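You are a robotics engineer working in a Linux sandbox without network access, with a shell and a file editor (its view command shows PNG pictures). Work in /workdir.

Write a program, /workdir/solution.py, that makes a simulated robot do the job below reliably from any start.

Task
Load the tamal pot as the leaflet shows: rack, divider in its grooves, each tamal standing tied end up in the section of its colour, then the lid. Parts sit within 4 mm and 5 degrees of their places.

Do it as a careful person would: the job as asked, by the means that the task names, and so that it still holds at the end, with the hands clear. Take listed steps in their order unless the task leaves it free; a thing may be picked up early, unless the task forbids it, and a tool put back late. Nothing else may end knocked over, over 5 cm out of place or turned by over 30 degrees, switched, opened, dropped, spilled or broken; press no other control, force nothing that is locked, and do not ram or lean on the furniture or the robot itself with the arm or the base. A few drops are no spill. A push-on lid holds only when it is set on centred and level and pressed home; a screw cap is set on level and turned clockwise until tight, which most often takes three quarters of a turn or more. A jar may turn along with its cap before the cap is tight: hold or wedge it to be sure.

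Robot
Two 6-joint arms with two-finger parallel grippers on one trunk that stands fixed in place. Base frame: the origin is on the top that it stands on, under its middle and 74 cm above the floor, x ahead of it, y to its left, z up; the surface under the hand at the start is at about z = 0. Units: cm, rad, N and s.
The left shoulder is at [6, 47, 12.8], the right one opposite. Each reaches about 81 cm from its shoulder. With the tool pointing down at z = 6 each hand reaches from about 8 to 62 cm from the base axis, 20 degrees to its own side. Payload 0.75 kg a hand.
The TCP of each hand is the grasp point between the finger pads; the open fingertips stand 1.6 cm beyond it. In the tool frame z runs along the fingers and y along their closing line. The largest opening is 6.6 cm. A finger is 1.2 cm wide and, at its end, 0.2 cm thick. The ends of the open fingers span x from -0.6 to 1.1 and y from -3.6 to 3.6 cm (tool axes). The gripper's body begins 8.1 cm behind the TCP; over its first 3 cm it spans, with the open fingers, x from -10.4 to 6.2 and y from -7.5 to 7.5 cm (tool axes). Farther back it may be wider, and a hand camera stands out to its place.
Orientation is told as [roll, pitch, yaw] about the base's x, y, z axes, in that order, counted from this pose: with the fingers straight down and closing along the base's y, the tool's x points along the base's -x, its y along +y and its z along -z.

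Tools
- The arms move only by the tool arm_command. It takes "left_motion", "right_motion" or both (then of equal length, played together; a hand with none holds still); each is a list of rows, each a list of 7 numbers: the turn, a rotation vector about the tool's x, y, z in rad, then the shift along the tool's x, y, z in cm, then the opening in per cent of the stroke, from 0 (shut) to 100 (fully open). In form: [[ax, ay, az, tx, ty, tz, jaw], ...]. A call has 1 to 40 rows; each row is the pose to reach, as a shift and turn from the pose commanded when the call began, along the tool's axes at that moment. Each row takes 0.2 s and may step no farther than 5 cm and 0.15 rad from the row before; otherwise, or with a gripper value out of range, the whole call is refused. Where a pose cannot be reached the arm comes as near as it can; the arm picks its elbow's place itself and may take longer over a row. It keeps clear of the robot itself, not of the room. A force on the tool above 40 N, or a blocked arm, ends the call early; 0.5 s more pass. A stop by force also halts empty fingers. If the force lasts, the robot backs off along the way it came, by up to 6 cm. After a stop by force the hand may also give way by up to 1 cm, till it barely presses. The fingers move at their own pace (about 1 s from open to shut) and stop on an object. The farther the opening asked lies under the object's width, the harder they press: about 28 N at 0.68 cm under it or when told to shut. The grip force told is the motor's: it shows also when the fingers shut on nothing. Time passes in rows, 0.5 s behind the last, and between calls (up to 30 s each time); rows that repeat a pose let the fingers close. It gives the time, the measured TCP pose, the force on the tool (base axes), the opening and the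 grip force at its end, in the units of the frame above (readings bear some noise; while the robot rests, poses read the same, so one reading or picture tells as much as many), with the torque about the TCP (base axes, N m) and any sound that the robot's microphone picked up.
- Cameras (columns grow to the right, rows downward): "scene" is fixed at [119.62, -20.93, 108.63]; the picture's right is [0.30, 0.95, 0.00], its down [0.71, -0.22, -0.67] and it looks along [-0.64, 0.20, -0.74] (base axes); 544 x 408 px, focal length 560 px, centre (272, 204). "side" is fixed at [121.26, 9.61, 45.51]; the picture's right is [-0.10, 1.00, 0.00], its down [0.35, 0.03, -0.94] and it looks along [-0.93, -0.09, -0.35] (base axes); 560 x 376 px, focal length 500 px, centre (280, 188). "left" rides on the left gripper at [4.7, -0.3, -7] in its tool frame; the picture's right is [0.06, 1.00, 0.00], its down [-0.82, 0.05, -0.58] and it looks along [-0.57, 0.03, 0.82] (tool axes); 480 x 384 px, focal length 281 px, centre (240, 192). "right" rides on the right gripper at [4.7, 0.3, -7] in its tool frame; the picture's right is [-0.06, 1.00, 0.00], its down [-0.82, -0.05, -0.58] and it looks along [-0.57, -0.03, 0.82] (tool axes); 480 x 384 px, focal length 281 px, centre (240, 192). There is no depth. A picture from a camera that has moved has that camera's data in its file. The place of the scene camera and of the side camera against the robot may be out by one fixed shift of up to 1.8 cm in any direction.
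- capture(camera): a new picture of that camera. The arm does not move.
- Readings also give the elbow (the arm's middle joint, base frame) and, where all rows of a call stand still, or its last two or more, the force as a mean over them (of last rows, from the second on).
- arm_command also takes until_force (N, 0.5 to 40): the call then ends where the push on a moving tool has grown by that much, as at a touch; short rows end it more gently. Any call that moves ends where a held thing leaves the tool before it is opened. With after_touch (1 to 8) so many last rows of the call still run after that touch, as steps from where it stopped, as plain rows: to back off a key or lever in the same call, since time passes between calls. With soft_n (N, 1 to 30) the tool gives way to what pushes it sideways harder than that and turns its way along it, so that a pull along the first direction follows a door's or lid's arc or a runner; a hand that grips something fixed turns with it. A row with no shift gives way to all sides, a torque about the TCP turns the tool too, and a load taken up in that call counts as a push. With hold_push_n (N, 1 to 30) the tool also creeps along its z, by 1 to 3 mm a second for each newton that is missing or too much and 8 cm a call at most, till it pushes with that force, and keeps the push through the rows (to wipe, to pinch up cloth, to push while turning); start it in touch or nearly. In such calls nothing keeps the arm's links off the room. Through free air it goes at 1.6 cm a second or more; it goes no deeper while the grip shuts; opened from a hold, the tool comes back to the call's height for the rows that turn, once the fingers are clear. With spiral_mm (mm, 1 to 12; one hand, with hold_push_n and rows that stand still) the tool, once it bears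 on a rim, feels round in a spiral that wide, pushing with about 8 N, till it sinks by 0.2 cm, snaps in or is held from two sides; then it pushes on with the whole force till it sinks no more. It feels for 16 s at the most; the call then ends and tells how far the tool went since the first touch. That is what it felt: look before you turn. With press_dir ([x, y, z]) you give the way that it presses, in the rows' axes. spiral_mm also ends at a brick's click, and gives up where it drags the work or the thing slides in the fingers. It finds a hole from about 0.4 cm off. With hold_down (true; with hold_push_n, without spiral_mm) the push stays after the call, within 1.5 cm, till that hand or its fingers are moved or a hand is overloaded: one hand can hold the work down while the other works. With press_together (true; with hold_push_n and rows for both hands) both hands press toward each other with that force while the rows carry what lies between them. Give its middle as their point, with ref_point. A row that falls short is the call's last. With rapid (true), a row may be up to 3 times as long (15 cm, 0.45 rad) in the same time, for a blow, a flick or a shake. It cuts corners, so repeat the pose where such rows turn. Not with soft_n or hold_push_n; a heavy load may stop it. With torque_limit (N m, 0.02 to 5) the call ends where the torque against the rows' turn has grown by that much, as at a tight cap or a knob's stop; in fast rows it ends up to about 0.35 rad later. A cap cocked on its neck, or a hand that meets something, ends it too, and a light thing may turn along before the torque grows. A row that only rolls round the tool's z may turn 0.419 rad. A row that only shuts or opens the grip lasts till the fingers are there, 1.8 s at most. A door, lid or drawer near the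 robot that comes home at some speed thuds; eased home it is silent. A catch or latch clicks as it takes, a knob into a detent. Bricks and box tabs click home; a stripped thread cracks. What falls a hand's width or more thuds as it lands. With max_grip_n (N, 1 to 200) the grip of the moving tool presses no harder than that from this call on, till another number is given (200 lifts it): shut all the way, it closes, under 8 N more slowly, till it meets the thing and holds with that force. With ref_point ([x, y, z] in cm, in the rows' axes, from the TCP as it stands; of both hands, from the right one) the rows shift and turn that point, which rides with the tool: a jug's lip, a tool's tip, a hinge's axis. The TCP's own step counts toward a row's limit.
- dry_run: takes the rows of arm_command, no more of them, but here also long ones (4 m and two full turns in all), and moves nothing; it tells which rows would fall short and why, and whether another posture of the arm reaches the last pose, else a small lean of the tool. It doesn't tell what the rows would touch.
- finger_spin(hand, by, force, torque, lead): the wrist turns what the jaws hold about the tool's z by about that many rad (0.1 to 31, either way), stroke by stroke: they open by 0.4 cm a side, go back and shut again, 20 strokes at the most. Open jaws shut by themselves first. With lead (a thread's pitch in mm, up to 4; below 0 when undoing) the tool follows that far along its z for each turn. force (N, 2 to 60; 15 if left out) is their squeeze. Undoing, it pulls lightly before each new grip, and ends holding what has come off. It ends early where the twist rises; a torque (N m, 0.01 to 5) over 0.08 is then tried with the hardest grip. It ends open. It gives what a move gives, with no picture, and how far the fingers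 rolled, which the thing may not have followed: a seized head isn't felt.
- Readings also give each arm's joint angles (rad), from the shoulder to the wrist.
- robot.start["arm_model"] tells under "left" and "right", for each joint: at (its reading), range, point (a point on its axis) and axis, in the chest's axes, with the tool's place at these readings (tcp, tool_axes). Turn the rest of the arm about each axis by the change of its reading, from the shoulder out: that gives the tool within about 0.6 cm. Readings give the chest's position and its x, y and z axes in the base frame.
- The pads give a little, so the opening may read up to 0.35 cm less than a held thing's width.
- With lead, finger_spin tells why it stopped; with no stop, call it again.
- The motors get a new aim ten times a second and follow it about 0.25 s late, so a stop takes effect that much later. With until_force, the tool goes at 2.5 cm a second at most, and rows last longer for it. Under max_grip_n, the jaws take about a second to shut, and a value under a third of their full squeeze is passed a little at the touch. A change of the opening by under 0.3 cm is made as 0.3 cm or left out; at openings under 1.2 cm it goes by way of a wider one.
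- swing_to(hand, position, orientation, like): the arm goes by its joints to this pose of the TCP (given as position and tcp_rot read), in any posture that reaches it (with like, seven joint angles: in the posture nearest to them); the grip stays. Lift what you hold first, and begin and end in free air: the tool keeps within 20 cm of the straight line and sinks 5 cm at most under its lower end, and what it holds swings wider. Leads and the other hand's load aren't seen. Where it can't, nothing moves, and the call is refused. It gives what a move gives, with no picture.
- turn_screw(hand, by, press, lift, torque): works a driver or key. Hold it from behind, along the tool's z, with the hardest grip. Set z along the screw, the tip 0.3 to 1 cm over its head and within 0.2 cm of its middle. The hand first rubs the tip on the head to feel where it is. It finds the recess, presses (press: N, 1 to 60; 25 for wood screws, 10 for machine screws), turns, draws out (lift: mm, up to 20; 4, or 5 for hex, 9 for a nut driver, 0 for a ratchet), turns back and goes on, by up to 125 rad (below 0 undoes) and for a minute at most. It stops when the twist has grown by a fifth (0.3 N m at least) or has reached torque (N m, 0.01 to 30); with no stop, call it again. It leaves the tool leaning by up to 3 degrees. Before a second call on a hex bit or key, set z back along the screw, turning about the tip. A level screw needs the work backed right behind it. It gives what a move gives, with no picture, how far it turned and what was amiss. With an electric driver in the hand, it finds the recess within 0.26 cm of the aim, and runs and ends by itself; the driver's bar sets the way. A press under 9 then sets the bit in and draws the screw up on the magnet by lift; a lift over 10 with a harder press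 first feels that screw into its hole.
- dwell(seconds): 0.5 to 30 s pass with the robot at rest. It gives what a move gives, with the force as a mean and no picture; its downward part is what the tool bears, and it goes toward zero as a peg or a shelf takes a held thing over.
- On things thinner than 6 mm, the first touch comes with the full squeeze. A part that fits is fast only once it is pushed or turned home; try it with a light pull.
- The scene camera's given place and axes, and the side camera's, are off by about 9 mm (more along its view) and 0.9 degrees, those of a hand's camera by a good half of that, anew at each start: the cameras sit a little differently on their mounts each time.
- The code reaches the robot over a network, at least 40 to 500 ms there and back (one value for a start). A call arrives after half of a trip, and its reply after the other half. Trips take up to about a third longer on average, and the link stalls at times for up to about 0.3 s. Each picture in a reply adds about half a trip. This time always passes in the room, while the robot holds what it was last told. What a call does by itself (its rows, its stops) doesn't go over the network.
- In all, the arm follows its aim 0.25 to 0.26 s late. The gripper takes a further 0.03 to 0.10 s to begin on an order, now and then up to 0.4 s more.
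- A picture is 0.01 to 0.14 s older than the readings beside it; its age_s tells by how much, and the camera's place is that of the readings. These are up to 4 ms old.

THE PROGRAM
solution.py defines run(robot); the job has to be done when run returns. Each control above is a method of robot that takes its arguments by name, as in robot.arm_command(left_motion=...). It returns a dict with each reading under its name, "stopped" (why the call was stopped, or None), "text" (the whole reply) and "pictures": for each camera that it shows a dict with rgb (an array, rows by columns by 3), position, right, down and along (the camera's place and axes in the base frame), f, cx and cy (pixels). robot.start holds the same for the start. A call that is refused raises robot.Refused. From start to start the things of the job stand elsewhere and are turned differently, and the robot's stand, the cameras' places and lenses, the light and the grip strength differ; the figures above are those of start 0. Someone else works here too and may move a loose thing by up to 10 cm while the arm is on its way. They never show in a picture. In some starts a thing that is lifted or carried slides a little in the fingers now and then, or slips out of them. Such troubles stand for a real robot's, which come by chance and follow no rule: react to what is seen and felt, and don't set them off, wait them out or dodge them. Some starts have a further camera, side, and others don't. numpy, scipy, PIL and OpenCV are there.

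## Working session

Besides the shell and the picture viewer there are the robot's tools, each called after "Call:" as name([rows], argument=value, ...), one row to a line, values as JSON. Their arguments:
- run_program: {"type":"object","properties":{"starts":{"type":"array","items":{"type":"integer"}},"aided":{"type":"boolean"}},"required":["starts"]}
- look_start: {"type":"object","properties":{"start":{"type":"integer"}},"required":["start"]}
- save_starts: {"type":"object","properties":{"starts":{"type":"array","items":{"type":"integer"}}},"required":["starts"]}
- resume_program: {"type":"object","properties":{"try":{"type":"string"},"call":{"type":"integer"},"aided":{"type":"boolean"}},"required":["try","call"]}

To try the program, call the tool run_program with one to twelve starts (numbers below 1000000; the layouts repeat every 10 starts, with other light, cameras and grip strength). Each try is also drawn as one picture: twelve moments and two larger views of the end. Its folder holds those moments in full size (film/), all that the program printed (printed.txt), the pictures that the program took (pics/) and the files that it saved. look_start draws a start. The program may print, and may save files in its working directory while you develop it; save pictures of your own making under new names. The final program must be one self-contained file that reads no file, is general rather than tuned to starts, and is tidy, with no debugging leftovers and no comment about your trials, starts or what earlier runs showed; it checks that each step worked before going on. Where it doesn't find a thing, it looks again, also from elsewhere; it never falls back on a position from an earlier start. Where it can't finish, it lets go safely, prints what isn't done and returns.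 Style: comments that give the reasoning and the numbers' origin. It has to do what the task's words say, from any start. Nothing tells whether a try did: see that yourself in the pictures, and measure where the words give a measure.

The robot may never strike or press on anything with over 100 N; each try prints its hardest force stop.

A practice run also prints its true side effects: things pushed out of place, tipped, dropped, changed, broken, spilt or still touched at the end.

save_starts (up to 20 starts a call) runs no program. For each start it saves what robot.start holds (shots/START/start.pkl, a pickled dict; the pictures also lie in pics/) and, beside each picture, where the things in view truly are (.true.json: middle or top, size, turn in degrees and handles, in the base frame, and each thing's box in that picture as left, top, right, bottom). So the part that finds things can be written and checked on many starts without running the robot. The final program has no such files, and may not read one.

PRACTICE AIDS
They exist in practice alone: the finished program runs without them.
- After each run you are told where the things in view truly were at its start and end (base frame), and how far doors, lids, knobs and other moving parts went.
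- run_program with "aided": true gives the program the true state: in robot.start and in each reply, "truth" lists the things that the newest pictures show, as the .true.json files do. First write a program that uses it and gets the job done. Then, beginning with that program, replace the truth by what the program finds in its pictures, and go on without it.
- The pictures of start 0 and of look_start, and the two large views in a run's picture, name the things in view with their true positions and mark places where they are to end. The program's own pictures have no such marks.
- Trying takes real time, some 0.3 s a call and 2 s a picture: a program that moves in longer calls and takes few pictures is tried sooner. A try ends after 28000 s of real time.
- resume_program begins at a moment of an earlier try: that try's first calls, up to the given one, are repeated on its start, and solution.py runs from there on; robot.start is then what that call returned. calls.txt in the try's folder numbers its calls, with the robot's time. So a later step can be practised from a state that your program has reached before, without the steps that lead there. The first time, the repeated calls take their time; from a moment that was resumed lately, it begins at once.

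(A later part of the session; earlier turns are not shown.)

```bash
cd /workdir && cat src/p4_sight.py
```

```text
# ---------------------------------------------------------------- pictures

def sample(image, at):
    """Bilinear samples at pixel places (..., n, 2)."""
    at = np.asarray(at, np.float32)
    flat = at.reshape(-1, at.shape[-2], 2)
    values = cv2.remap(image, flat[..., 0], flat[..., 1], cv2.INTER_LINEAR, borderMode=cv2.BORDER_REPLICATE)
    return values.reshape(*at.shape[:-1], -1)


def blur(image, sigma):
    return cv2.GaussianBlur(image, (0, 0), sigma)


def chroma(rgb):
    """Red and blue against green, with the cameras' tone curve undone, so that shade changes neither."""
    logs = np.log(rgb + 0.02) + 2.5 * rgb
    return logs[..., ::2] - logs[..., 1:2]


def step_strength(slope, kind):
    """How much a slope of (grey, blush, warmth) along the outward normal looks like that kind of step."""
    if kind == ANY:
        return norm(slope)
    channel, sign = {DARK: (0, 1), BRIGHT: (0, -1), REDDISH: (1, -1), GREENISH: (1, 1)}[kind]
    return sign * slope[..., channel]


Still = collections.namedtuple("Still", "pose")
Match = collections.namedtuple("Match", "score pose pictures")


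class Picture:
    # Grey; blush, which is about zero on steel and on wood whatever the light's cast, above zero on
    # red and pink and below on green; and warmth, which tells wood from steel.
    CHANNELS = np.array([[0.33, 0.34, 0.33], [0.85, -1.35, 0.5], [0.7, 0.0, -0.7]], np.float32)
    FAINT = 0.008       # the least slope per pixel that is not grain, with mid grey at 0.5

    def __init__(self, data, camera, fingers=None):
        self.data, self.camera, self.fingers = data, camera, fingers
        self.f, self.centre = data["f"], np.array([data["cx"], data["cy"]]) - 0.5
        self.rgb = data["rgb"].astype(np.float32) / 255
        self.size = np.array(self.rgb.shape[1::-1])
        self.channels = blur(self.rgb @ self.CHANNELS.T, 0.6) * np.float32(0.75 / np.percentile(self.rgb, 90))
        self.wood, self.maps = np.median(camera.wood, axis=0).astype(np.float32), {}

    def still(self):
        """Keep the picture good for searches after its camera has moved on."""
        self.clear(self.centre)
        self.camera = Still(self.camera.pose)
        return self

    def pixels(self, seen):
        """Pixel places of points in the camera's own frame."""
        return self.f * seen[..., :2] / np.maximum(seen[..., 2:], 0.3) + self.centre

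    def project(self, points):
        return self.pixels(self.camera.pose.inverse()(points))

    def clear(self, at, margin=4):
        """Which pixel places lie in the picture and off the fingers."""
        if "clear" not in self.maps:
            free = np.zeros(self.size[::-1], np.uint8)
            free[1:-1, 1:-1] = 1
            for solid in self.fingers.solids() if self.fingers else ():
                hull = cv2.convexHull(self.pixels(self.camera.local.inverse()(solid)).astype(np.int32))
                cv2.fillConvexPoly(free, hull, 0)
            self.maps["clear"] = cv2.erode(free, np.ones((2 * margin + 1,) * 2, np.uint8)) > 0
        return self.maps["clear"][self.cells(at)]

    def cells(self, at):
        column, row = np.moveaxis(np.clip(np.rint(at), 0, self.size - 1).astype(int), -1, 0)
        return row, column

    def husks(self):
        """For each husk, from 0 to 1: how surely each pixel has its colour, and how well it may have it.

        Counted from the wood's, the chroma is about (-0.7, -0.15) for green, (1.25, 0.3) for red,
        (0.35, 0.65) for pink, (-0.4, 0.65) for steel and paper, and (-1.0, 1.0) for the table.
        """
        soft = blur(self.rgb, 1.0)
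        red, blue = np.moveaxis(chroma(soft) - self.wood, -1, 0)
        blush = 0.85 * red + 0.52 * blue
        # Where the red channel clips, the blue one still tells red from pink; in full glare pink turns white.
        clipped = np.clip((soft[..., 0] - 0.93) / 0.05, 0, 1)
        deep = (1 - clipped) * (red - 0.3 * blue - 0.47) + clipped * (0.47 - blue)
        margins = ([np.minimum(-0.27 - blush, 0.55 - blue) - clipped] * 2,
                   [np.minimum(blush - 0.45, deep + doubt) for doubt in (0, 0.15)],
                   [np.minimum(blush - 0.25 + glare * clipped, -deep) for glare in (0.12, 0.5)])
        return [np.clip(0.5 + np.dstack(pair) / 0.18, 0, 1) for pair in margins]

    def moved(self, image, way):
        """The image as it is that many pixels away from each pixel."""
        return cv2.warpAffine(image, np.float32([[1, 0, -way[0]], [0, 1, -way[1]]]), self.size)

    def darkness(self, radius):
        """How much darker each pixel is than all that surrounds it at a little over that radius."""
        size = 2 * int(np.ceil(1.3 * radius + 1.5)) + 1
        if ("dark", size) not in self.maps:
            grey = blur(self.channels[..., 0], max(0.5, 0.3 * radius))
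            around = cv2.morphologyEx(grey, cv2.MORPH_CLOSE, cv2.getStructuringElement(cv2.MORPH_ELLIPSE, (size, size)))
            self.maps["dark", size] = 1 - grey / (around + 1e-3)
        return self.maps["dark", size]

    def likeness(self, kind, direction, slack):
        """From 0 to 255: an outline of that kind, with its normal in that sixteenth, passes within slack pixels."""
        if kind >= HUSK and (direction or slack):
            return self.likeness(kind, 0, 0)
        if (kind, direction, slack) not in self.maps:
            if "slopes" not in self.maps:
                soft = blur(self.channels, 0.7)
                self.maps["slopes"] = [cv2.Sobel(soft, -1, *d, scale=0.125) for d in ((1, 0), (0, 1))]
            c, s = heading(direction * 22.5)[:2].astype(np.float32)
            dx, dy = self.maps["slopes"]
            if kind >= HUSK:
                match = self.husks[kind - HUSK][..., 1]
            elif kind == DOT:
                match = np.clip(self.darkness(direction) / 0.3, 0, 1)
            elif kind == LINE:
                sides = [self.moved(self.channels[..., 0], (k * c, k * s)) for k in (-2.5, 2.5)]
                ends = [self.moved(self.channels[..., 0], (-k * s, k * c)) for k in (-1.5, 1.5)]
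                match = np.clip((np.minimum(*ends) - np.maximum(*sides)) / 0.05, 0, 1)
            elif kind >= HUSK_EDGE:
                inside, outside = (self.moved(self.husks[kind - HUSK_EDGE], (k * c, k * s)) for k in (-2.5, 1.5))
                match = (inside * (1 - outside)).max(axis=-1)
            else:
                across, along = step_strength(c * dx + s * dy, kind), step_strength(c * dy - s * dx, kind)
                match = np.maximum(across, 0) ** 2 / (across ** 2 + 6 * along ** 2 + (1.5 * self.FAINT) ** 2)
            self.maps[kind, direction, slack] = cv2.dilate((255 * match + 0.5).astype(np.uint8), np.ones((2 * slack + 1,) * 2, np.uint8))
        return self.maps[kind, direction, slack]

    def find_edges(self, at, normals, kinds, reach):
        """For each place, the offset along its normal to the best edge of its kind, and that edge's strength."""
        offsets = np.arange(-reach - 2.5, reach + 2.6, 0.5)
        line = at[:, None] + offsets[None, :, None] * normals[:, None]
        beside = normals[:, None, ::-1] * [1, -1]
        profile = sum(sample(self.channels, line + k * beside) for k in (-1.5, 0, 1.5)) / 3
        slope = (profile[:, 7:-3] - profile[:, 3:-7]) / 2
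        strength = np.zeros(slope.shape[:2])
        for kind in set(kinds):
            if kind == LINE:
                grey = profile[kinds == kind, :, 0]
                middle, left, right = grey[:, 5:-5], grey[:, :-10], grey[:, 10:]
                strength[kinds == kind] = (middle - (left + right) / 2) / 2 * (middle > np.maximum(left, right))
            elif kind >= HUSK_EDGE:
                # A bright background bleeds into the husk's colour, so the step tells the edge's place.
                husk = sample(self.husks[kind - HUSK_EDGE], line[kinds == kind])
                leaves = (husk[:, :-10] * (1 - 0.7 * husk[:, 8:-2])).max(axis=-1)
                strength[kinds == kind] = (norm(slope[kinds == kind]) + self.FAINT) * leaves
            else:
                strength[kinds == kind] = step_strength(slope[kinds == kind], kind)
        offsets = offsets[6:-6]
        before, peak, after = strength[:, :-2], strength[:, 1:-1], strength[:, 2:]
        # Of several edges, a nearer one may be fainter.
        merit = np.where((peak >= before) & (peak > after), peak, 0) * np.exp(-(offsets / reach) ** 2)
        best = np.arange(len(at)), merit.argmax(axis=1)
        between = 0.25 * (before[best] - after[best]) / np.minimum(before[best] - 2 * peak[best] + after[best], -1e-9)
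        return offsets[best[1]] + between, np.where(merit[best] > 0, peak[best], 0)

    def find_dots(self, at, radius):
        """The middle of the dark spot at each place, and how dark it is."""
        darkness = self.darkness(np.median(radius))
        steps = np.linspace(-1, 1, 11)
        disc = np.array([p for p in itertools.product(steps, steps) if np.hypot(*p) <= 1])
        window = disc * (1.2 * radius + 2)[:, None, None]
        for _ in range(4):
            values = sample(darkness, at[:, None] + window)[..., 0]
            depth = values.max(axis=1)
            weight = np.maximum(values - 0.35 * depth[:, None], 0) + 1e-9
            at = at + np.einsum("nk,nkc->nc", weight, window) / weight.sum(axis=1)[:, None]
        return at, depth


class Sight:
    """Finds things in pictures by their outlines, and feeds what it measures to the belief."""
    HOLE = 0.35         # radius of the rack's holes, and about that of the hub's bore

    def __init__(self, belief, things, arms):
        self.belief, self.things, self.arms = belief, things, arms

    def hidden(self, picture, thing, points):
        """Which points lie behind the other things or behind an arm."""
        eye, hidden = picture.camera.pose.t, np.zeros(len(points), bool)
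        for other in self.things:
            if other is not thing:
                into = other.pose.inverse()
                hidden |= other.hides(into(eye), into(points))
        for arm in self.arms:
            if arm.fingers is not picture.fingers:
                hidden |= passes(eye, points, arm.balls(arm.hand.q, arm.hand.gap) * [1, 1, 1, 0.85])
        return hidden

    def sample_wood(self, picture, pot):
        """Learn the camera's cast from the board round the pot, where it is neither dark nor in full glare."""
        points = pot.pose(np.vstack([ring(radius, 0, np.arange(0, 360, 6)) for radius in (10, 11, 12, 13)]))
        at = picture.project(points)
        rgb = picture.rgb[picture.cells(at)]
        rgb = rgb[picture.clear(at) & ~self.hidden(picture, None, points) & (rgb[:, 0] > 0.3) & (rgb[:, 1] < 0.92)]
        red, blue = chroma(rgb).T
        # Where the red channel clips, it is taken at the wood's usual ratio to the blue one.
        picture.camera.wood = np.vstack([picture.camera.wood, np.c_[np.where(rgb[:, 0] > 0.96, -0.68 * blue, red), blue]])

    def visible(self, picture, thing, pose):
        """The part of the thing's outline, at that pose, which nothing known hides."""
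        eye = pose.inverse()(picture.camera.pose.t)
        outline = thing.outline(eye)
        outline.keep(outline.points[:, 2] > thing.sunk(pose))
        return outline.keep(~thing.hides(eye, outline.points) & ~self.hidden(picture, thing, pose(outline.points)))

    @staticmethod
    def drawn(picture, outline, pose):
        """The outline's pixel places, outward normals and depths."""
        seen = picture.camera.pose.inverse() @ pose
        points = seen(outline.points)
        at = picture.pixels(points)
        along = unit(picture.pixels(seen(outline.points + 0.01 * unit(outline.tangents))) - at)
        normals = along[:, ::-1] * [1, -1]
        outward = picture.pixels(seen(outline.points + 0.01 * outline.outward)) - at
        return at, normals * np.where(np.sum(normals * outward, axis=1) < 0, -1, 1)[:, None], points[:, 2]

    def scores(self, picture, thing, pose, shifts, slack):
        """How well the outline matches at each shift of that pose, from 0 to 1."""
        outline = self.visible(picture, thing, pose)
        if not len(outline.points):
            return np.zeros(len(shifts))
        _, normals, depth = self.drawn(picture, outline, pose)
        slack = max(slack, min(3, int(thing.ROUGH * picture.f / max(np.median(depth), 1))))
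        at = picture.project(pose(outline.points)[:, None] + shifts)
        clear = np.ones(at.shape[:2], bool) if thing is picture.fingers else picture.clear(at)
        rows, columns = picture.cells(at)
        directions = np.rint(np.degrees(np.arctan2(normals[:, 1], normals[:, 0])) / 22.5).astype(int)
        directions %= np.where(np.isin(outline.kind, (ANY, LINE)), 8, 16)
        sizes = np.clip(np.rint(self.HOLE * picture.f / np.maximum(depth, 1)), 1, 12).astype(int)
        directions = np.where(outline.kind < DOT, directions, sizes)
        match = np.zeros(clear.shape)
        for kind, direction in set(zip(outline.kind, directions)):
            i = (outline.kind == kind) & (directions == direction)
            match[i] = picture.likeness(kind, direction, slack)[rows[i], columns[i]] * clear[i] / 255
        # A few points that match by chance must not beat a whole outline.
        edge = outline.kind < HUSK
        score = match[edge].sum(axis=0) / (clear[edge].sum(axis=0) + 0.15 * edge.sum() + 8)
        return score if edge.all() else score * (match[~edge].sum(axis=0) + 0.5) / (clear[~edge].sum(axis=0) + 1)

    def search(self, picture, thing, pose, reach, swing=0.0, coarse=False, taken=()):
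        """The best match within reach (cm) and swing (degrees) of a standing pose: (score, pose)."""
        per_pixel = norm(pose.t - picture.camera.pose.t) / picture.f
        while True:
            slack = int(np.clip(np.ceil(reach / per_pixel / 25), 1, 4)) + (coarse and thing.SYMMETRY == 360)
            step = 1.5 * slack * per_pixel
            line = np.arange(-np.ceil(reach / step), np.ceil(reach / step) + 1) * step
            shifts = np.array([(x, y, 0) for x in line for y in line if np.hypot(x, y) <= reach + step])
            turn_step = np.degrees(1.3 * step / thing.SPAN)
            yaws = np.linspace(-swing, swing, 2 * int(np.ceil(swing / turn_step)) + 1)
            poses = [Pose(turn_z(yaw) @ pose.R, pose.t) for yaw in yaws]
            table = np.array([self.scores(picture, thing, p, shifts, slack) for p in poses])
            for other in taken:
                table[:, norm((pose.t + shifts - other.pose.t)[:, :2]) < thing.GIRTH + other.GIRTH] = 0
            # Slack makes the top flat; its middle is the answer.
            i, j = np.unravel_index(table.argmax(), table.shape)
            near = (table >= 0.97 * table[i, j]) & (norm(shifts - shifts[j]) < 2.5 * step) \
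                & (np.abs(np.arange(len(yaws)) - i) <= 2)[:, None]
            rows, columns = np.nonzero(near)
            pose = Pose(turn_z(yaws[rows].mean()) @ pose.R, pose.t + shifts[columns].mean(axis=0))
            if slack == 1 or coarse:
                return table[i, j], pose
            reach, swing = 3 * step, min(swing, 2 * turn_step)

    def scan(self, picture, thing, centre, reach, yaw=0.0, count=3):
        """The best separate matches of a standing thing anywhere within reach of a place, best first."""
        eye = picture.camera.pose.t
        tile = min(reach, 0.11 * norm(centre - eye) + 2)
        line = np.arange(-np.ceil(reach / tile), np.ceil(reach / tile) + 1) * 1.4 * tile
        places = np.array([(centre[0] + x, centre[1] + y, thing.GROUND) for x in line for y in line
                           if np.hypot(x, y) < reach + 0.3 * tile])
        at = picture.project(places + 4 * UP)
        edge = 0.7 * picture.f * tile / norm(places - eye)[:, None]
        in_view = np.all((at > -edge) & (at < picture.size + edge), axis=1)
        taken = [other for other in self.things if other is not thing]
        found = [self.search(picture, thing, Pose(turn_z(yaw), place), tile, thing.SYMMETRY / 2, True, taken) for place in places[in_view]]
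        found = sorted(found, key=lambda match: -match[0])[:2 * count]
        found = [self.search(picture, thing, pose, 0.15 * tile, min(thing.SYMMETRY, 60 / thing.SPAN), taken=taken)
                 for _, pose in found]
        best = []
        for score, pose in sorted(found, key=lambda match: -match[0]):
            if all(norm(pose.t - other.t) > 3 for _, other in best):
                best.append((score, pose))
        return best[:count]

    def best(self, pictures, thing, poses, shifts, slack, cost=0.0):
        """The best match in all pictures of one of the poses at one of the shifts: (score, pose).

        The cost, by pose and shift, decides between matches that are nearly as good.
        """
        table = np.mean([[self.scores(picture, thing, pose, shifts, slack) for pose in poses] for picture in pictures], axis=0)
        i, j = np.unravel_index((table * (1 - cost)).argmax(), table.shape)
        return table[i, j], poses[i].shifted(shifts[j])

    def climb(self, pictures, thing, pose, slack):
        """Shift and turn a pose about its middle, in steps that suit the slack, as long as the match improves."""
        step = 0.15 * slack
        shifts = step * grid(*[range(-2, 3)] * 3)
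        for _ in range(6):
            axes = pose.R.T[:2 + (thing.SPAN > 1 and thing.SYMMETRY > 0)]
            poses = [pose] + [pose.swung(axis * step / max(3.5, thing.SPAN), thing.middle(pose)) for axis in (*axes, *-axes)]
            cost = 0.002 * (norm(shifts) / step + (np.arange(len(poses)) > 0)[:, None])
            before, (score, pose) = pose, self.best(pictures, thing, poses, shifts, slack, cost)
            if np.allclose(pose.t, before.t):
                break
        return score, pose

    def husk_poses(self, pictures, tamal, centre, reach):
        """Rough poses for a tamal in any attitude: along the space that all pictures show in its colour."""
        line, heights = np.arange(-reach, reach, 0.5), np.arange(0.5, 18, 0.5)
        cells = grid(centre[0] + line, centre[1] + line, heights)
        husk = np.array([picture.husks[tamal.number][picture.cells(picture.project(cells))] > 0.5 for picture in pictures])
        some = np.flatnonzero(husk[..., 0].sum(axis=0) >= 2)
        # A picture tells nothing of a cell that is hidden, or that lies before a known tamal of that colour.
        known = np.reshape([(*other.pose(z * UP), 2.2) for other in self.things for z in range(1, 11)
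                            if other.name == tamal.name], (-1, 4))
        tells = np.array([picture.clear(picture.project(cells[some])) & ~self.hidden(picture, tamal, cells[some])
                          & ~passes(picture.camera.pose.t, cells[some], known, beyond=True) for picture in pictures])
        solid = np.zeros(len(cells), bool)
        solid[some] = (tells.sum(axis=0) >= 2) & np.all(husk[:, some, 1] | ~tells, axis=0)
        labels = ndimage.label(ndimage.binary_dilation(solid.reshape(len(line), len(line), -1)))[0].ravel() * solid
        sizes = np.bincount(labels)
        for label in [k for k in np.argsort(-sizes) if k and sizes[k] > 25][:3]:
            lump = cells[labels == label]
            middle, longest = lump.mean(axis=0), np.linalg.eigh(np.cov(lump.T))[1][:, -1]
            for axis in (longest, -longest, UP):
                level = heading(bearing(axis) + 90)
                R, top = np.c_[level, np.cross(axis, level), axis], np.percentile((lump - middle) @ axis, 97)
                # Either all of it shows, or only the tied end.
                yield from (Pose(R, middle - back * axis) for back in (4.5, tamal.HEIGHT - top))

    def fallen_poses(self, pictures, part):
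        """Rough poses for a steel part that may have come to lie at any height below where it was last known."""
        last, line = part.pose, np.arange(-6, 6.1, 0.8)
        tilts = [np.radians(tilt) * heading(way) for tilt in (14, 28) for way in range(0, 360, 45)] + [0 * UP]
        for z in np.arange(last.t[2], 0, -1.2):
            level = Pose(turn_z(last.yaw), (*last.t[:2], z))
            poses = [level.swung(tilt, part.middle(level)) for tilt in tilts]
            yield self.best(pictures, part, poses, grid(line, line, [0]), 4)[1]

    def hunt(self, pictures, part, centre, reach):
        """The best match of a part in any attitude, in pictures from several sides."""
        rough = self.husk_poses(pictures, part, centre, reach) if isinstance(part, Tamal) else self.fallen_poses(pictures, part)
        twins = [other.middle(other.pose) for other in self.things if other is not part and other.name == part.name]
        matches = [(0.0, pose) for pose in (part.pose, part.origin, *rough) if pose]
        for slack, turns, keep in ((4, [0], 4), (2, [0], 2), (1, {0, part.SYMMETRY / 2}, 1)):
            matches = [self.climb(pictures, part, pose @ Pose(turn_z(by)), slack) for _, pose in matches for by in turns]
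            # A match that lies on a known tamal is that one.
            matches = [(score * all(norm(part.middle(pose) - twin) > part.GIRTH for twin in twins), pose) for score, pose in matches]
            # Few things come to rest on their heads, so that takes a clearly better match.
            matches = sorted(matches, key=lambda match: -match[0] * (0.85 if match[1].tilt > 120 else 1))[:keep]
        return Match(*matches[0], pictures)

    def measure(self, picture, thing, pose, reach):
        """Pair outline points with what is found within reach (pixels) of them."""
        outline = self.visible(picture, thing, pose)
        at, _, depth = self.drawn(picture, outline.keep(outline.kind < HUSK), pose)
        if thing is picture.fingers:
            outline.keep(np.all((at > 4) & (at < picture.size - 5), axis=1))
        else:
            outline.keep(picture.clear(at) & (depth > 1))
        at, normals, depth = self.drawn(picture, outline, pose)
        edge, dot = outline.kind != DOT, outline.kind == DOT
        found, good = at.copy(), np.zeros(len(at), bool)
        if edge.any():
            offset, strength = picture.find_edges(at[edge], normals[edge], outline.kind[edge], reach)
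            found[edge] += offset[:, None] * normals[edge]
            good[edge] = strength > picture.FAINT
        if dot.any():
            found[dot], darkness = picture.find_dots(at[dot], self.HOLE * picture.f / depth[dot])
            good[dot] = darkness > 0.15
        # A dot is measured twice, along both axes of the picture.
        rows = np.r_[np.flatnonzero(good), np.flatnonzero(good & dot)]
        normals[dot] = [1, 0]
        normals = normals[rows]
        normals[good.sum():] = [0, 1]
        return dict(thing=thing, points=outline.points[rows], found=found[rows], normals=normals,
                    curve=outline.curve[rows], dot=dot[rows], expected=len(at) + dot.sum(),
                    near=np.maximum(1.2, thing.ROUGH * picture.f / depth[rows]))

    def misses(self, picture, pairs):
        """The pixel misses of the pairs, and how each unknown would shrink them."""
        camera, camera_twists = picture.camera.locate()
        pose, twists = pairs["thing"].frame.locate()
        points = pose(pairs["points"])
        seen = camera.inverse()(points)
        normals = pairs["normals"]
        miss = np.sum((pairs["found"] - picture.pixels(seen)) * normals, axis=1)
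        way = np.c_[normals, -np.sum(normals * seen[:, :2], axis=1) / seen[:, 2]] * picture.f / seen[:, 2:]
        way = way @ camera.R.T
        return miss, np.c_[np.cross(points, way), way] @ (twists - camera_twists)

    def fit(self, picture, thing, pose):
        """Update the belief from a thing's outline near that pose.

        Gives the share of the outline that matches, and by how many spreads the belief had to move.
        """
        belief = self.belief
        prior, certainty = belief.x.copy(), np.linalg.inv(belief.P)
        for reach, tolerance in ((5.0, 4.0), (3.0, 1.5), (2.0, 1.0)):
            pairs = self.measure(picture, thing, pose, reach)
            if len(pairs["points"]) < 9:
                return 0.0, 0.0
            for iteration in range(4):
                miss, J = self.misses(picture, pairs)
                # The guess may lie far from the belief, so at first no pair counts as an outlier.
                trust = np.ones(len(miss)) if reach == 5.0 and iteration == 0 else 1 / (1 + (miss / tolerance) ** 2) ** 2
                weight = trust / np.where(pairs["dot"], 0.4, 0.6) ** 2
                A = certainty + J.T @ (weight[:, None] * J)
                b = certainty @ (prior - belief.x) + J.T @ (weight * miss)
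                # Blur shifts a whole edge alike, by some 0.4 pixels: many points on it don't average that out.
                for curve in set(pairs["curve"][~pairs["dot"]]):
                    w = weight * (pairs["curve"] == curve)
                    common = 1 / (w.sum() + 1 / 0.4 ** 2)
                    A -= common * np.outer(w @ J, w @ J)
                    b -= common * (w @ J) * (w @ miss)
                belief.x += np.linalg.solve(A, b)
            pose = thing.pose
        belief.P = np.linalg.inv(A)
        share = np.sum(np.abs(self.misses(picture, pairs)[0]) < pairs["near"]) / (pairs["expected"] + 4)
        return share, np.sqrt((belief.x - prior) @ certainty @ (belief.x - prior))
```

```bash
cd /workdir && cat src/p5_arm.py src/p6_plan.py
```

```text
# ---------------------------------------------------------------- the arms

def eased(count):
    """Steps from just above 0 to 1 that start and stop gently."""
    return (1 - np.cos(np.pi * np.arange(1, count + 1) / count)) / 2


class Arm:
    """Leads a hand to true poses, making up for its joints' friction and droop."""
    FRICTION = np.array([4.8, 10.0, 7.0, 2.5, 3.0, 4.0]) / 1000    # rad by which a moving joint trails its aim
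    DROOP = np.array([0, 0.33, 0.3, 0.2, 0.2, 0]) / 1000           # rad per cm of lever
    STROKE, ROW = 6.6, 0.2
    # Balls (x, y, z, radius) in the tool's frame that cover a finger, with y from its gripping face,
    # and the rest of the hand: rail, camera, bracket and motors.
    FINGER = np.array([(0.45, 0.0, 1.1, 0.5), (0.35, 0.1, 0.2, 0.8), (0.3, 0.45, -1.2, 1.15), (0.3, 1.3, -3.4, 1.9),
                       (0, 2.4, -6.0, 2.8)])
    PALM = np.array([(0, -5.5, -9.8, 2.3), (0, 0, -10.0, 3.0), (0, 5.5, -9.8, 2.3), (4.6, 0, -8.3, 1.8),
                     (-7.6, 0, -10.3, 3.0), (-4.0, 0, -12.0, 3.0), (0, 0, -14.5, 3.6)])
    HAND_BALLS = 2 * len(FINGER) + len(PALM)

    def __init__(self, robot, belief, side):
        self.robot, self.side = robot, side
        self.hand = Hand(belief, robot.start, side)
        self.chain, self.fingers = self.hand.chain, Fingers(self.hand)
        self.opening, self.bias = self.hand.gap, np.zeros(6)
        self.aim = None                     # the commanded pose
        self.load = self.load_gap = None    # the part that the fingers closed on, and their gap then
        self.shunned = []                   # postures that it didn't get to, though its hand was empty

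    @property
    def pose(self):
        return self.hand.pose

    @property
    def holding(self):
        return bool(self.load) and self.hand.gap > self.load_gap / 2

    def balls(self, q, gap):
        """Balls that cover the whole arm at these motor angles, the hand's first."""
        tool, joints, axes = self.chain.forward(q + self.hand.errors(q))
        finger = self.FINGER + [0, gap / 2, 0, 0]
        hand = np.vstack([finger, finger * [1, -1, 1, 1], self.PALM])
        shoulder, elbow, wrist = joints[[1, 2, 4]]
        # The upper arm's bar ends 6 cm behind the elbow; nothing may reach across the hollow under it either.
        bend = shoulder + turn(-0.2 * axes[1]) @ (elbow - shoulder)
        links = [np.c_[np.linspace(a, b, 8), np.full(8, radius)]
                 for a, b, radius in ((shoulder, bend, 3.0), (shoulder, elbow, 0.0), (elbow, wrist, 3.4))]
        return np.vstack([np.c_[tool(hand[:, :3]), hand[:, 3]], *links])

    def slack(self, pose):
        """How far the arm is from full stretch."""
        return self.chain.length - norm(pose(self.chain.wrist) - self.chain.shoulder)

    def reach(self, pose):
        """Motor angles for a pose, with the elbow up and the wrist bent down; or None."""
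        if self.slack(pose) < 0.5:
            return None
        waist = -bearing(pose(self.chain.wrist) - self.chain.shoulder)
        roll = np.clip(wrap(waist + bearing(pose.R[:, 1]) - 90), -165, 165)
        return self.hand.angles_for(pose, np.radians([waist, 0, 80, 0, 85, roll]))

    def fix_aim(self):
        """Rows count from the commanded pose, which no reading tells; a short swing up or inward sets it."""
        here = self.chain.forward(self.hand.q)[0]
        inward = unit((self.chain.shoulder - here.t) * [1, 1, 0])
        for up, pull in ((1.5, 0), (1, 2), (0, 2), (1, -2), (0, 0), (-1, 1)):
            aim = here.shifted(up * UP + pull * inward)
            if self.slack(aim) < min(1.0, self.slack(here)):
                continue
            try:
                self.hand.read(self.robot.swing_to(
                    hand=self.side, position=aim.t.tolist(), like=np.insert(self.hand.q, 2, 0.0).tolist(),
                    orientation=Rotation.from_matrix(aim.R @ FINGERS_DOWN).as_euler("xyz").tolist()))
            except self.robot.Refused:
                continue
            self.aim = aim
            return
        self.aim = here

    def send(self, poses, **options):
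        steps = [self.aim.inverse() @ pose for pose in poses]
        rows = [np.r_[turn_vector(step.R), step.t, min(100.0, 100 * self.opening / self.STROKE)].tolist() for step in steps]
        try:
            reply = self.robot.arm_command(**{self.side + "_motion": rows}, **options)
        except self.robot.Refused as refusal:
            trouble = f"refused: {refusal}"
        else:
            self.hand.read(reply)
            self.reply = reply  #D
            self.aim = poses[-1]
            short = "out of reach" in reply["text"] or norm(self.aim.t - tool_reading(reply, self.side).t) > 5
            trouble = reply["stopped"] or short and "left short of its aim"
        if trouble:
            self.fix_aim()
            raise Failed(f"the {self.side} arm was {trouble.split(';')[0]}")

    def play(self, aims, **options):
        """Send joint aims as rows, of which a call takes 40."""
        poses = [self.chain.forward(q)[0] for q in aims]
        for first in range(0, len(poses), 40):
            self.send(poses[first:first + 40], **options)

    def route(self, start, q, goal, speed=18.0):
        """Motor angles, a row apart, along a straight line on which the hand turns about the upright; or None."""
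        swing = wrap(bearing(goal.R[:, 1]) - bearing(start.R[:, 1]))
        for yaw in (swing, swing - 360 * np.sign(swing)) if abs(swing) > 20 else (swing,):
            end = Pose(turn_z(-yaw) @ goal.R, goal.t)
            # A row may turn 0.15 rad; easing in and out makes the fastest row 1.6 times the mean.
            turning = np.hypot(np.radians(yaw), norm(turn_vector(start.R.T @ end.R)))
            count = int(np.ceil(1.6 * max(norm(goal.t - start.t) / (speed * self.ROW), turning / 0.115, 0.1)))
            angles = [q]
            for part in eased(count):
                pose = start.toward(end, part)
                next_q = self.hand.angles_for(Pose(turn_z(yaw * part) @ pose.R, pose.t), angles[-1])
                if next_q is None or np.abs(next_q - angles[-1]).max() > 0.45:
                    break
                angles.append(next_q)
            else:
                return np.array(angles[1:])
        return None

    def swing(self, q, goal):
        """Motor angles, a row apart, that take each joint straight to its goal; or None."""
        end = self.reach(goal)
        if end is None:
            return None
        count = int(np.ceil(np.abs(end - q) @ [1.6, 1.6, 1.2, 1, 1, 1] / 0.085)) + 1
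        return q + (end - q) * eased(count)[:, None]

    def drive(self, angles, learn=True, **options):
        """Run through motor angles. Each aim leads its joint by the friction, and lets off at the end."""
        q = self.hand.q
        lead, aims = np.zeros(6), []
        for target in angles:
            lead = np.clip(lead + 6 * (target - q), -self.FRICTION, self.FRICTION)
            rest = target + self.bias - self.DROOP * self.hand.levers(target)
            aims.append(rest + lead)
            q = target
        try:
            self.play(aims + [aims[-1]] * 2 + [rest], **options)
        except Failed:
            if not self.load:
                self.shunned.append(q)
            raise
        if learn:
            # A joint that was pushed shows where its friction band lies; the arm's tremor allows only half a step.
            pushed = np.abs(lead) > 0.6 * self.FRICTION
            self.bias += np.clip(q - self.hand.q, -0.02, 0.02) * np.where(pushed, 0.5, 0.2)

    def move(self, *goals, speed=18.0, **options):
        start, q, legs = self.pose, self.hand.q, []
        for goal in goals:
            legs.append(self.route(start, q, goal, speed))
            if legs[-1] is None:
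                raise Failed(f"the {self.side} arm can't reach {goal.t.round(1)}")
            start, q = goal, legs[-1][-1]
        self.drive(np.vstack(legs), **options)

    def settle(self, goal, point=(0, 0, 0), within=0.1, tries=8):
        """Correct until a point of the tool's frame is that near its place, seen from above."""
        for _ in range(tries):
            miss = goal(point) - self.pose(point)
            askew = np.degrees(norm(turn_vector(goal.R @ self.pose.R.T)))
            if norm(miss[:2]) < within and abs(miss[2]) < 2.5 * within and askew < 0.5:
                return True
            self.move(goal, speed=5.0)
        return False

    def grip(self, opening, force=200.0):
        self.opening = opening
        self.send([self.aim] * 3, max_grip_n=force)
        return self.hand.gap

    def look(self):
        data = self.robot.capture(camera=self.side)["pictures"][self.side]
        self.hand.follow(camera_reading(data) @ self.hand.mount.inverse(), self.hand.q)
        return Picture(data, self.hand.camera, self.fingers)


# ---------------------------------------------------------------- where the arms may go

Surroundings = collections.namedtuple("Surroundings", "cylinders balls ground")
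# How a part is carried: by which arm, with the tool at which pose in its frame, and to which pose.
Plan = collections.namedtuple("Plan", "risk arm hold end", defaults=(None, None, None))


class Planner:
    """Chooses grips, viewpoints and ways by how much room they leave."""
    TRUNK = ((0, 0, 9, 6.0), (-1, 0, 35, 3.5), (-5, 0, 99, 3.5))    # upright cylinders, like a thing's BULK

    def __init__(self, things, arms):
        self.things, self.arms, self.fixtures = things, arms, list(self.TRUNK)

    def surroundings(self, arm, ignore=None, other_arm=True):
        """The cylinders (x, y, top, radius) and balls (x, y, z, radius) that an arm must avoid, and the ground."""
        carried = [each.load for each in self.arms]
        cylinders = [self.fixtures] + [thing.cylinders(thing.pose) for thing in self.things if thing not in (ignore, *carried)]
        other = self.arms[arm is self.arms[0]]
        # A tamal may have rolled off the board.
        ground = min(BOARD, ignore.middle(ignore.pose)[2] - 1.45) if ignore else BOARD
        return Surroundings(np.vstack(cylinders), other.balls(other.hand.q, other.hand.gap)[:None if other_arm else 0], ground)

    @staticmethod
    def room(arm, q, gap, surroundings, load=None):
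        """The free distance round each ball of the arm and each slice of its load."""
        cylinders, others, ground = surroundings
        balls = arm.balls(q, gap)
        parts = np.c_[balls, np.zeros(len(balls))]
        if load:
            # A level slice is a disc; as the load tips, it turns into a ball.
            bulk = np.vstack([load.BULK, np.array(load.BULK) * [1, 1, 0, 1]])
            pose = arm.chain.forward(q + arm.hand.errors(q))[0] @ load.frame.local
            ball = bulk[:, 3] * np.sin(np.radians(pose.tilt))
            parts = np.vstack([parts, np.c_[pose(bulk[:, :3]), ball, bulk[:, 3] - ball]])
        beside = norm(parts[:, None, :2] - cylinders[:, :2]) - cylinders[:, 3] - parts[:, 4:]
        above = parts[:, 2:3] - cylinders[:, 2]
        free = np.minimum(np.maximum(beside, above), 0) + np.hypot(np.maximum(beside, 0), np.maximum(above, 0))
        # The other arm's true place is less sure than a thing's, and the robot itself wants a berth there.
        between = norm(parts[:, None, :3] - others[:, :3]) - others[:, 3] - parts[:, 4:] - 2.0
        # Nor does it let the hand come much within 8 cm of the axis of its own shoulder.
        own = np.where(np.arange(len(parts)) < arm.HAND_BALLS, norm(parts[:, :2] - arm.chain.shoulder[:2]) - 7.5, np.inf)
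        return np.c_[free, between, own, parts[:, 2] - ground].min(axis=1) - parts[:, 3]

    def risk(self, arm, pose, gap, surroundings):
        """Grows near things, full stretch, a joint's end or a shunned posture; infinite if the pose can't be taken."""
        q = arm.reach(pose)
        if q is None or norm((pose.t - arm.chain.shoulder)[:2]) < 13:       # there the hand would meet its own arm
            return np.inf
        room = self.room(arm, q, gap, surroundings)
        ends = np.minimum(q - arm.chain.low, arm.chain.high - q)
        if room.min() < 0 or ends.min() < 0.02:
            return np.inf
        return (np.exp(-room).sum() + 8 * np.exp(-arm.slack(pose) / 1.5) + 3 * np.exp(-ends / 0.07).sum()
                + sum(20 * np.exp(-norm(q - shunned) / 0.4) for shunned in arm.shunned))

    @staticmethod
    def lift(arm, part, tool):
        """How far a part goes straight up from this pose of the tool: by its LIFT, if the arm's reach allows."""
        return next((rise for rise in np.arange(part.LIFT, 2.5, -1.5) if arm.slack(tool.shifted(rise * UP)) > 1.5), 2.5)

    def sidestep(self, arm, part):
        """The least level shift that takes a wide part out from under the pot's handle and off its neighbours."""
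        own, others = part.cylinders(part.pose), self.surroundings(arm, part).cylinders
        shifts = grid(*[np.arange(-5, 5.1, 0.5)] * 2, [0])
        room = np.array([np.min(norm(own[:, None, :2] + shift[:2] - others[:, :2]) - own[:, 3:] - others[:, 3]) for shift in shifts])
        shifts = shifts[np.argsort(norm(shifts) + 5 * np.maximum(1.5 - room, 0))]
        return next((shift for shift in shifts if arm.slack(arm.pose.shifted(shift + part.LIFT * UP)) > 0.5), 0 * UP)

    def fetches(self, arm, part, start, holds, limit):
        """Those holds, with their risk, by which the arm can take up the part from that pose for less than the limit()."""
        around = self.surroundings(arm, part, other_arm=False)
        for hold, risk in holds:
            pick = start @ hold
            if abs(pick.R[2, 1]) < 0.5 and pick.R[2, 2] < -0.3:     # closing about level, and from above
                lift = self.lift(arm, part, pick)
                risk += part.LIFT - lift
                for pose in (pick, max(part.hover(start, hold), pick.shifted(lift * UP), key=lambda pose: pose.t[2])):
                    if risk < limit():
                        risk += self.risk(arm, pose, part.opening(hold), around)
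                if risk < limit():
                    yield hold, risk

    def stance(self, part, start, pot):
        """The best way to carry a part from that pose into the pot; the end is its pose in the pot's frame."""
        best, vessel = Plan(np.inf), pot.pose
        yaw = (vessel.inverse() @ start).yaw
        for arm in self.arms:
            around = self.surroundings(arm, part, other_arm=False)
            for hold, fetching in self.fetches(arm, part, start, part.holds(), lambda: best.risk):
                for seat in part.seats(yaw, hold):
                    risk = fetching + abs(wrap(seat.yaw - yaw)) / 90 * isinstance(part, (Rack, Lid))
                    for rise in (part.STAGES[0].height - part.REST, 0):
                        if risk < best.risk:
                            risk += self.risk(arm, (vessel @ seat @ hold).shifted(rise * UP), part.OPENING, around)
                    if risk < best.risk:
                        best = Plan(risk, arm, hold, seat)
        return best

    def footing(self, arm, tamal, holds, spots, pot, best=Plan(np.inf)):
        """The best way to stand a tamal on one of the spots by one of the holds.

        Failing that, it is left there tipped by one or two quarter turns, to be taken anew by a better hold.
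        """
        @functools.cache
        def onward(x, y, yaw):
            return self.stance(tamal, Pose(turn_z(yaw), (x, y, BOARD)), pot).risk

        @functools.cache
        def retake(x, y, toward_foot):
            """A hand that leans toward a lying tamal's foot stays above the board as it stands it up."""
            poses = [Pose(tool_axes(toward_foot, lean), (x, y, BOARD + 2.3)) for lean in (15, 45)]
            alone = around._replace(balls=around.balls[:0])
            return min(50, *(self.risk(each, pose, arm.STROKE, alone) for each in self.arms for pose in poses))

        around = self.surroundings(arm, tamal, other_arm=bool(arm.load))._replace(ground=BOARD)
        for tip, (hold, fetching), spot in itertools.product((0, 1, -1, 2), holds, spots):
            lying, middle = tip % 2, tamal.HEIGHT / 2
            room = np.min(norm(around.cylinders[:, :2] - spot) - around.cylinders[:, 3]) - 4 - 3 * lying
            attitude = Pose(turn(tip * np.pi / 2 * hold.R[:, 1]), (1.5 if lying else middle) * UP) @ Pose(t=-middle * UP)
            for yaw in range(0, 360, 30) if room > 0 and (attitude @ hold).R[2, 2] < 0.1 else ():
                end = Pose(turn_z(yaw), (*spot, BOARD)) @ attitude
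                # In the spots' middle it can't roll off the board if it topples.
                risk = fetching + 25 * abs(tip) + 3 * np.exp(-room) + norm(spot - np.mean(spots, axis=0)) / 3
                for rise in (0, self.lift(arm, tamal, end @ hold)):
                    if risk < best.risk:
                        risk += self.risk(arm, (end @ hold).shifted(rise * UP), tamal.opening(hold), around)
                if risk < best.risk and tip != 2:
                    risk += (retake(*spot, 15 * round(bearing(-end.R[:, 2]) / 15)) if lying else onward(*spot, yaw % 180)) / 2
                if risk < best.risk:
                    best = Plan(risk, arm, hold, end)
        return best

    def rescue(self, tamal, spots, pot):
        """The best way to take up a tamal in any attitude and give it a footing."""
        best = Plan(np.inf)
        for arm in self.arms:
            holds = sorted(self.fetches(arm, tamal, tamal.pose, tamal.rescue_holds(), lambda: best.risk), key=lambda hold: hold[1])
            best = self.footing(arm, tamal, holds[:60], spots, pot, best)
        return best

    def safest(self, arm, choices, keep_off=None):
        """Of (cost, pose) choices for an empty hand, the pose of least cost and risk.

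        It keeps off the given balls instead of the other arm's present ones.
        """
        cylinders, others, ground = self.surroundings(arm)
        # There is no need for close quarters here, and the arm may not be calibrated yet.
        around = cylinders + [0, 0, 1.5, 1.5], (others if keep_off is None else keep_off) + [0, 0, 0, 1.5], ground
        best = (np.inf, None)
        for cost, pose in sorted(choices, key=lambda choice: choice[0]):
            if cost < best[0]:
                best = min(best, (cost + self.risk(arm, pose, arm.STROKE, around), pose), key=lambda choice: choice[0])
        if best[1] is None:
            raise Failed(f"the {arm.side} hand finds no free place")
        return best[1]

    def viewpoint(self, arm, target, distance, lean=0, aside=0, keep_off=None):
        """A pose from which the hand's camera sees the target just above the fingertips.

        The hand leans about that much, and heads that far aside of straight away from its shoulder.
        """
        choices, mount = [], arm.hand.mount
        for turned, leaning, farther in itertools.product(range(-75, 76, 15), range(-30, 51, 10), (0, 4, 8, -4)):
            R = tool_axes(bearing(target - arm.chain.shoulder) + turned, leaning)
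            pose = Pose(R, target - R @ (mount.t + (distance + farther) * mount.R @ unit(np.array([0, -0.15, 1]))))
            choices.append((abs(turned - aside) / 45 + abs(leaning - lean) / 25 + abs(farther) / 8, pose))
        return self.safest(arm, choices, keep_off)

    def parking(self, arm, place):
        """A raised pose near the hand's present one, but well away from a place."""
        choices, shoulder = [], arm.chain.shoulder * [1, 1, 0]
        for turned, radius, height in itertools.product(range(-60, 61, 15), (25, 32, 40), (28, 34, 40)):
            way = bearing(arm.pose.t - shoulder) + turned
            pose = Pose(tool_axes(way, 20), shoulder + radius * heading(way) + height * UP)
            choices.append((norm(pose.t - arm.pose.t) / 20 + max(0, 30 - norm((pose.t - place)[:2])) / 2, pose))
        return self.safest(arm, choices)

    def way(self, arm, goal, speed):
        """Motor angles for the shortest way to a pose that leaves 2 cm, or else the roomiest one."""
        start, around, gap = arm.pose, self.surroundings(arm), max(arm.hand.gap, arm.opening)
        best = (-np.inf, None)
        for rise, pull, bend in [(None, 0, 0)] + list(itertools.product((0, 4, 9, 15), (0, 7, 14, -7), (0, 1))):
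            stops = [goal]
            if rise is not None:
                # Up, across and down; a hand near full stretch has to draw in as it rises.
                top = max(start.t[2], goal.t[2]) + rise
                stops = [self.raised(arm, end, top, pull) for end in (start, goal)] + stops
            if any(stop is None for stop in stops) or (bend and arm.load and not isinstance(arm.load, Tamal)):
                continue
            here, legs = start, [arm.hand.q[None]]
            for i, stop in enumerate(stops):
                leg = arm.swing(legs[-1][-1], stop) if bend and i == 1 else arm.route(here, legs[-1][-1], stop, speed)
                if leg is None:
                    break
                here = stop
                legs.append(leg)
            else:
                angles = np.vstack(legs)
                room = np.array([self.room(arm, q, gap, around, arm.load) for q in angles])
                # No part needs more room on the way than it has at an end.
                spare = (room - np.minimum(2.0, np.minimum(room[0], room[-1]) - 0.3)).min()
                if spare >= 0:
                    return angles[1:]
                if room.min() > min(0.5, room[0].min()) - 0.2 and spare > best[0]:
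                    best = (spare, angles[1:])
        if best[1] is None:
            raise Failed(f"the {arm.side} arm finds no free way")
        return best[1]

    @staticmethod
    def raised(arm, pose, top, pull):
        """That pose at another height, drawn toward the shoulder by pull at least and as far as its reach demands."""
        inward = unit((arm.chain.shoulder - pose.t) * [1, 1, 0])
        for more in range(0, 21, 2):
            stop = pose.shifted((top - pose.t[2]) * UP + (pull + more) * inward)
            if arm.slack(stop) > min(1.5, arm.slack(pose)) - 0.01:
                return stop
        return None
```

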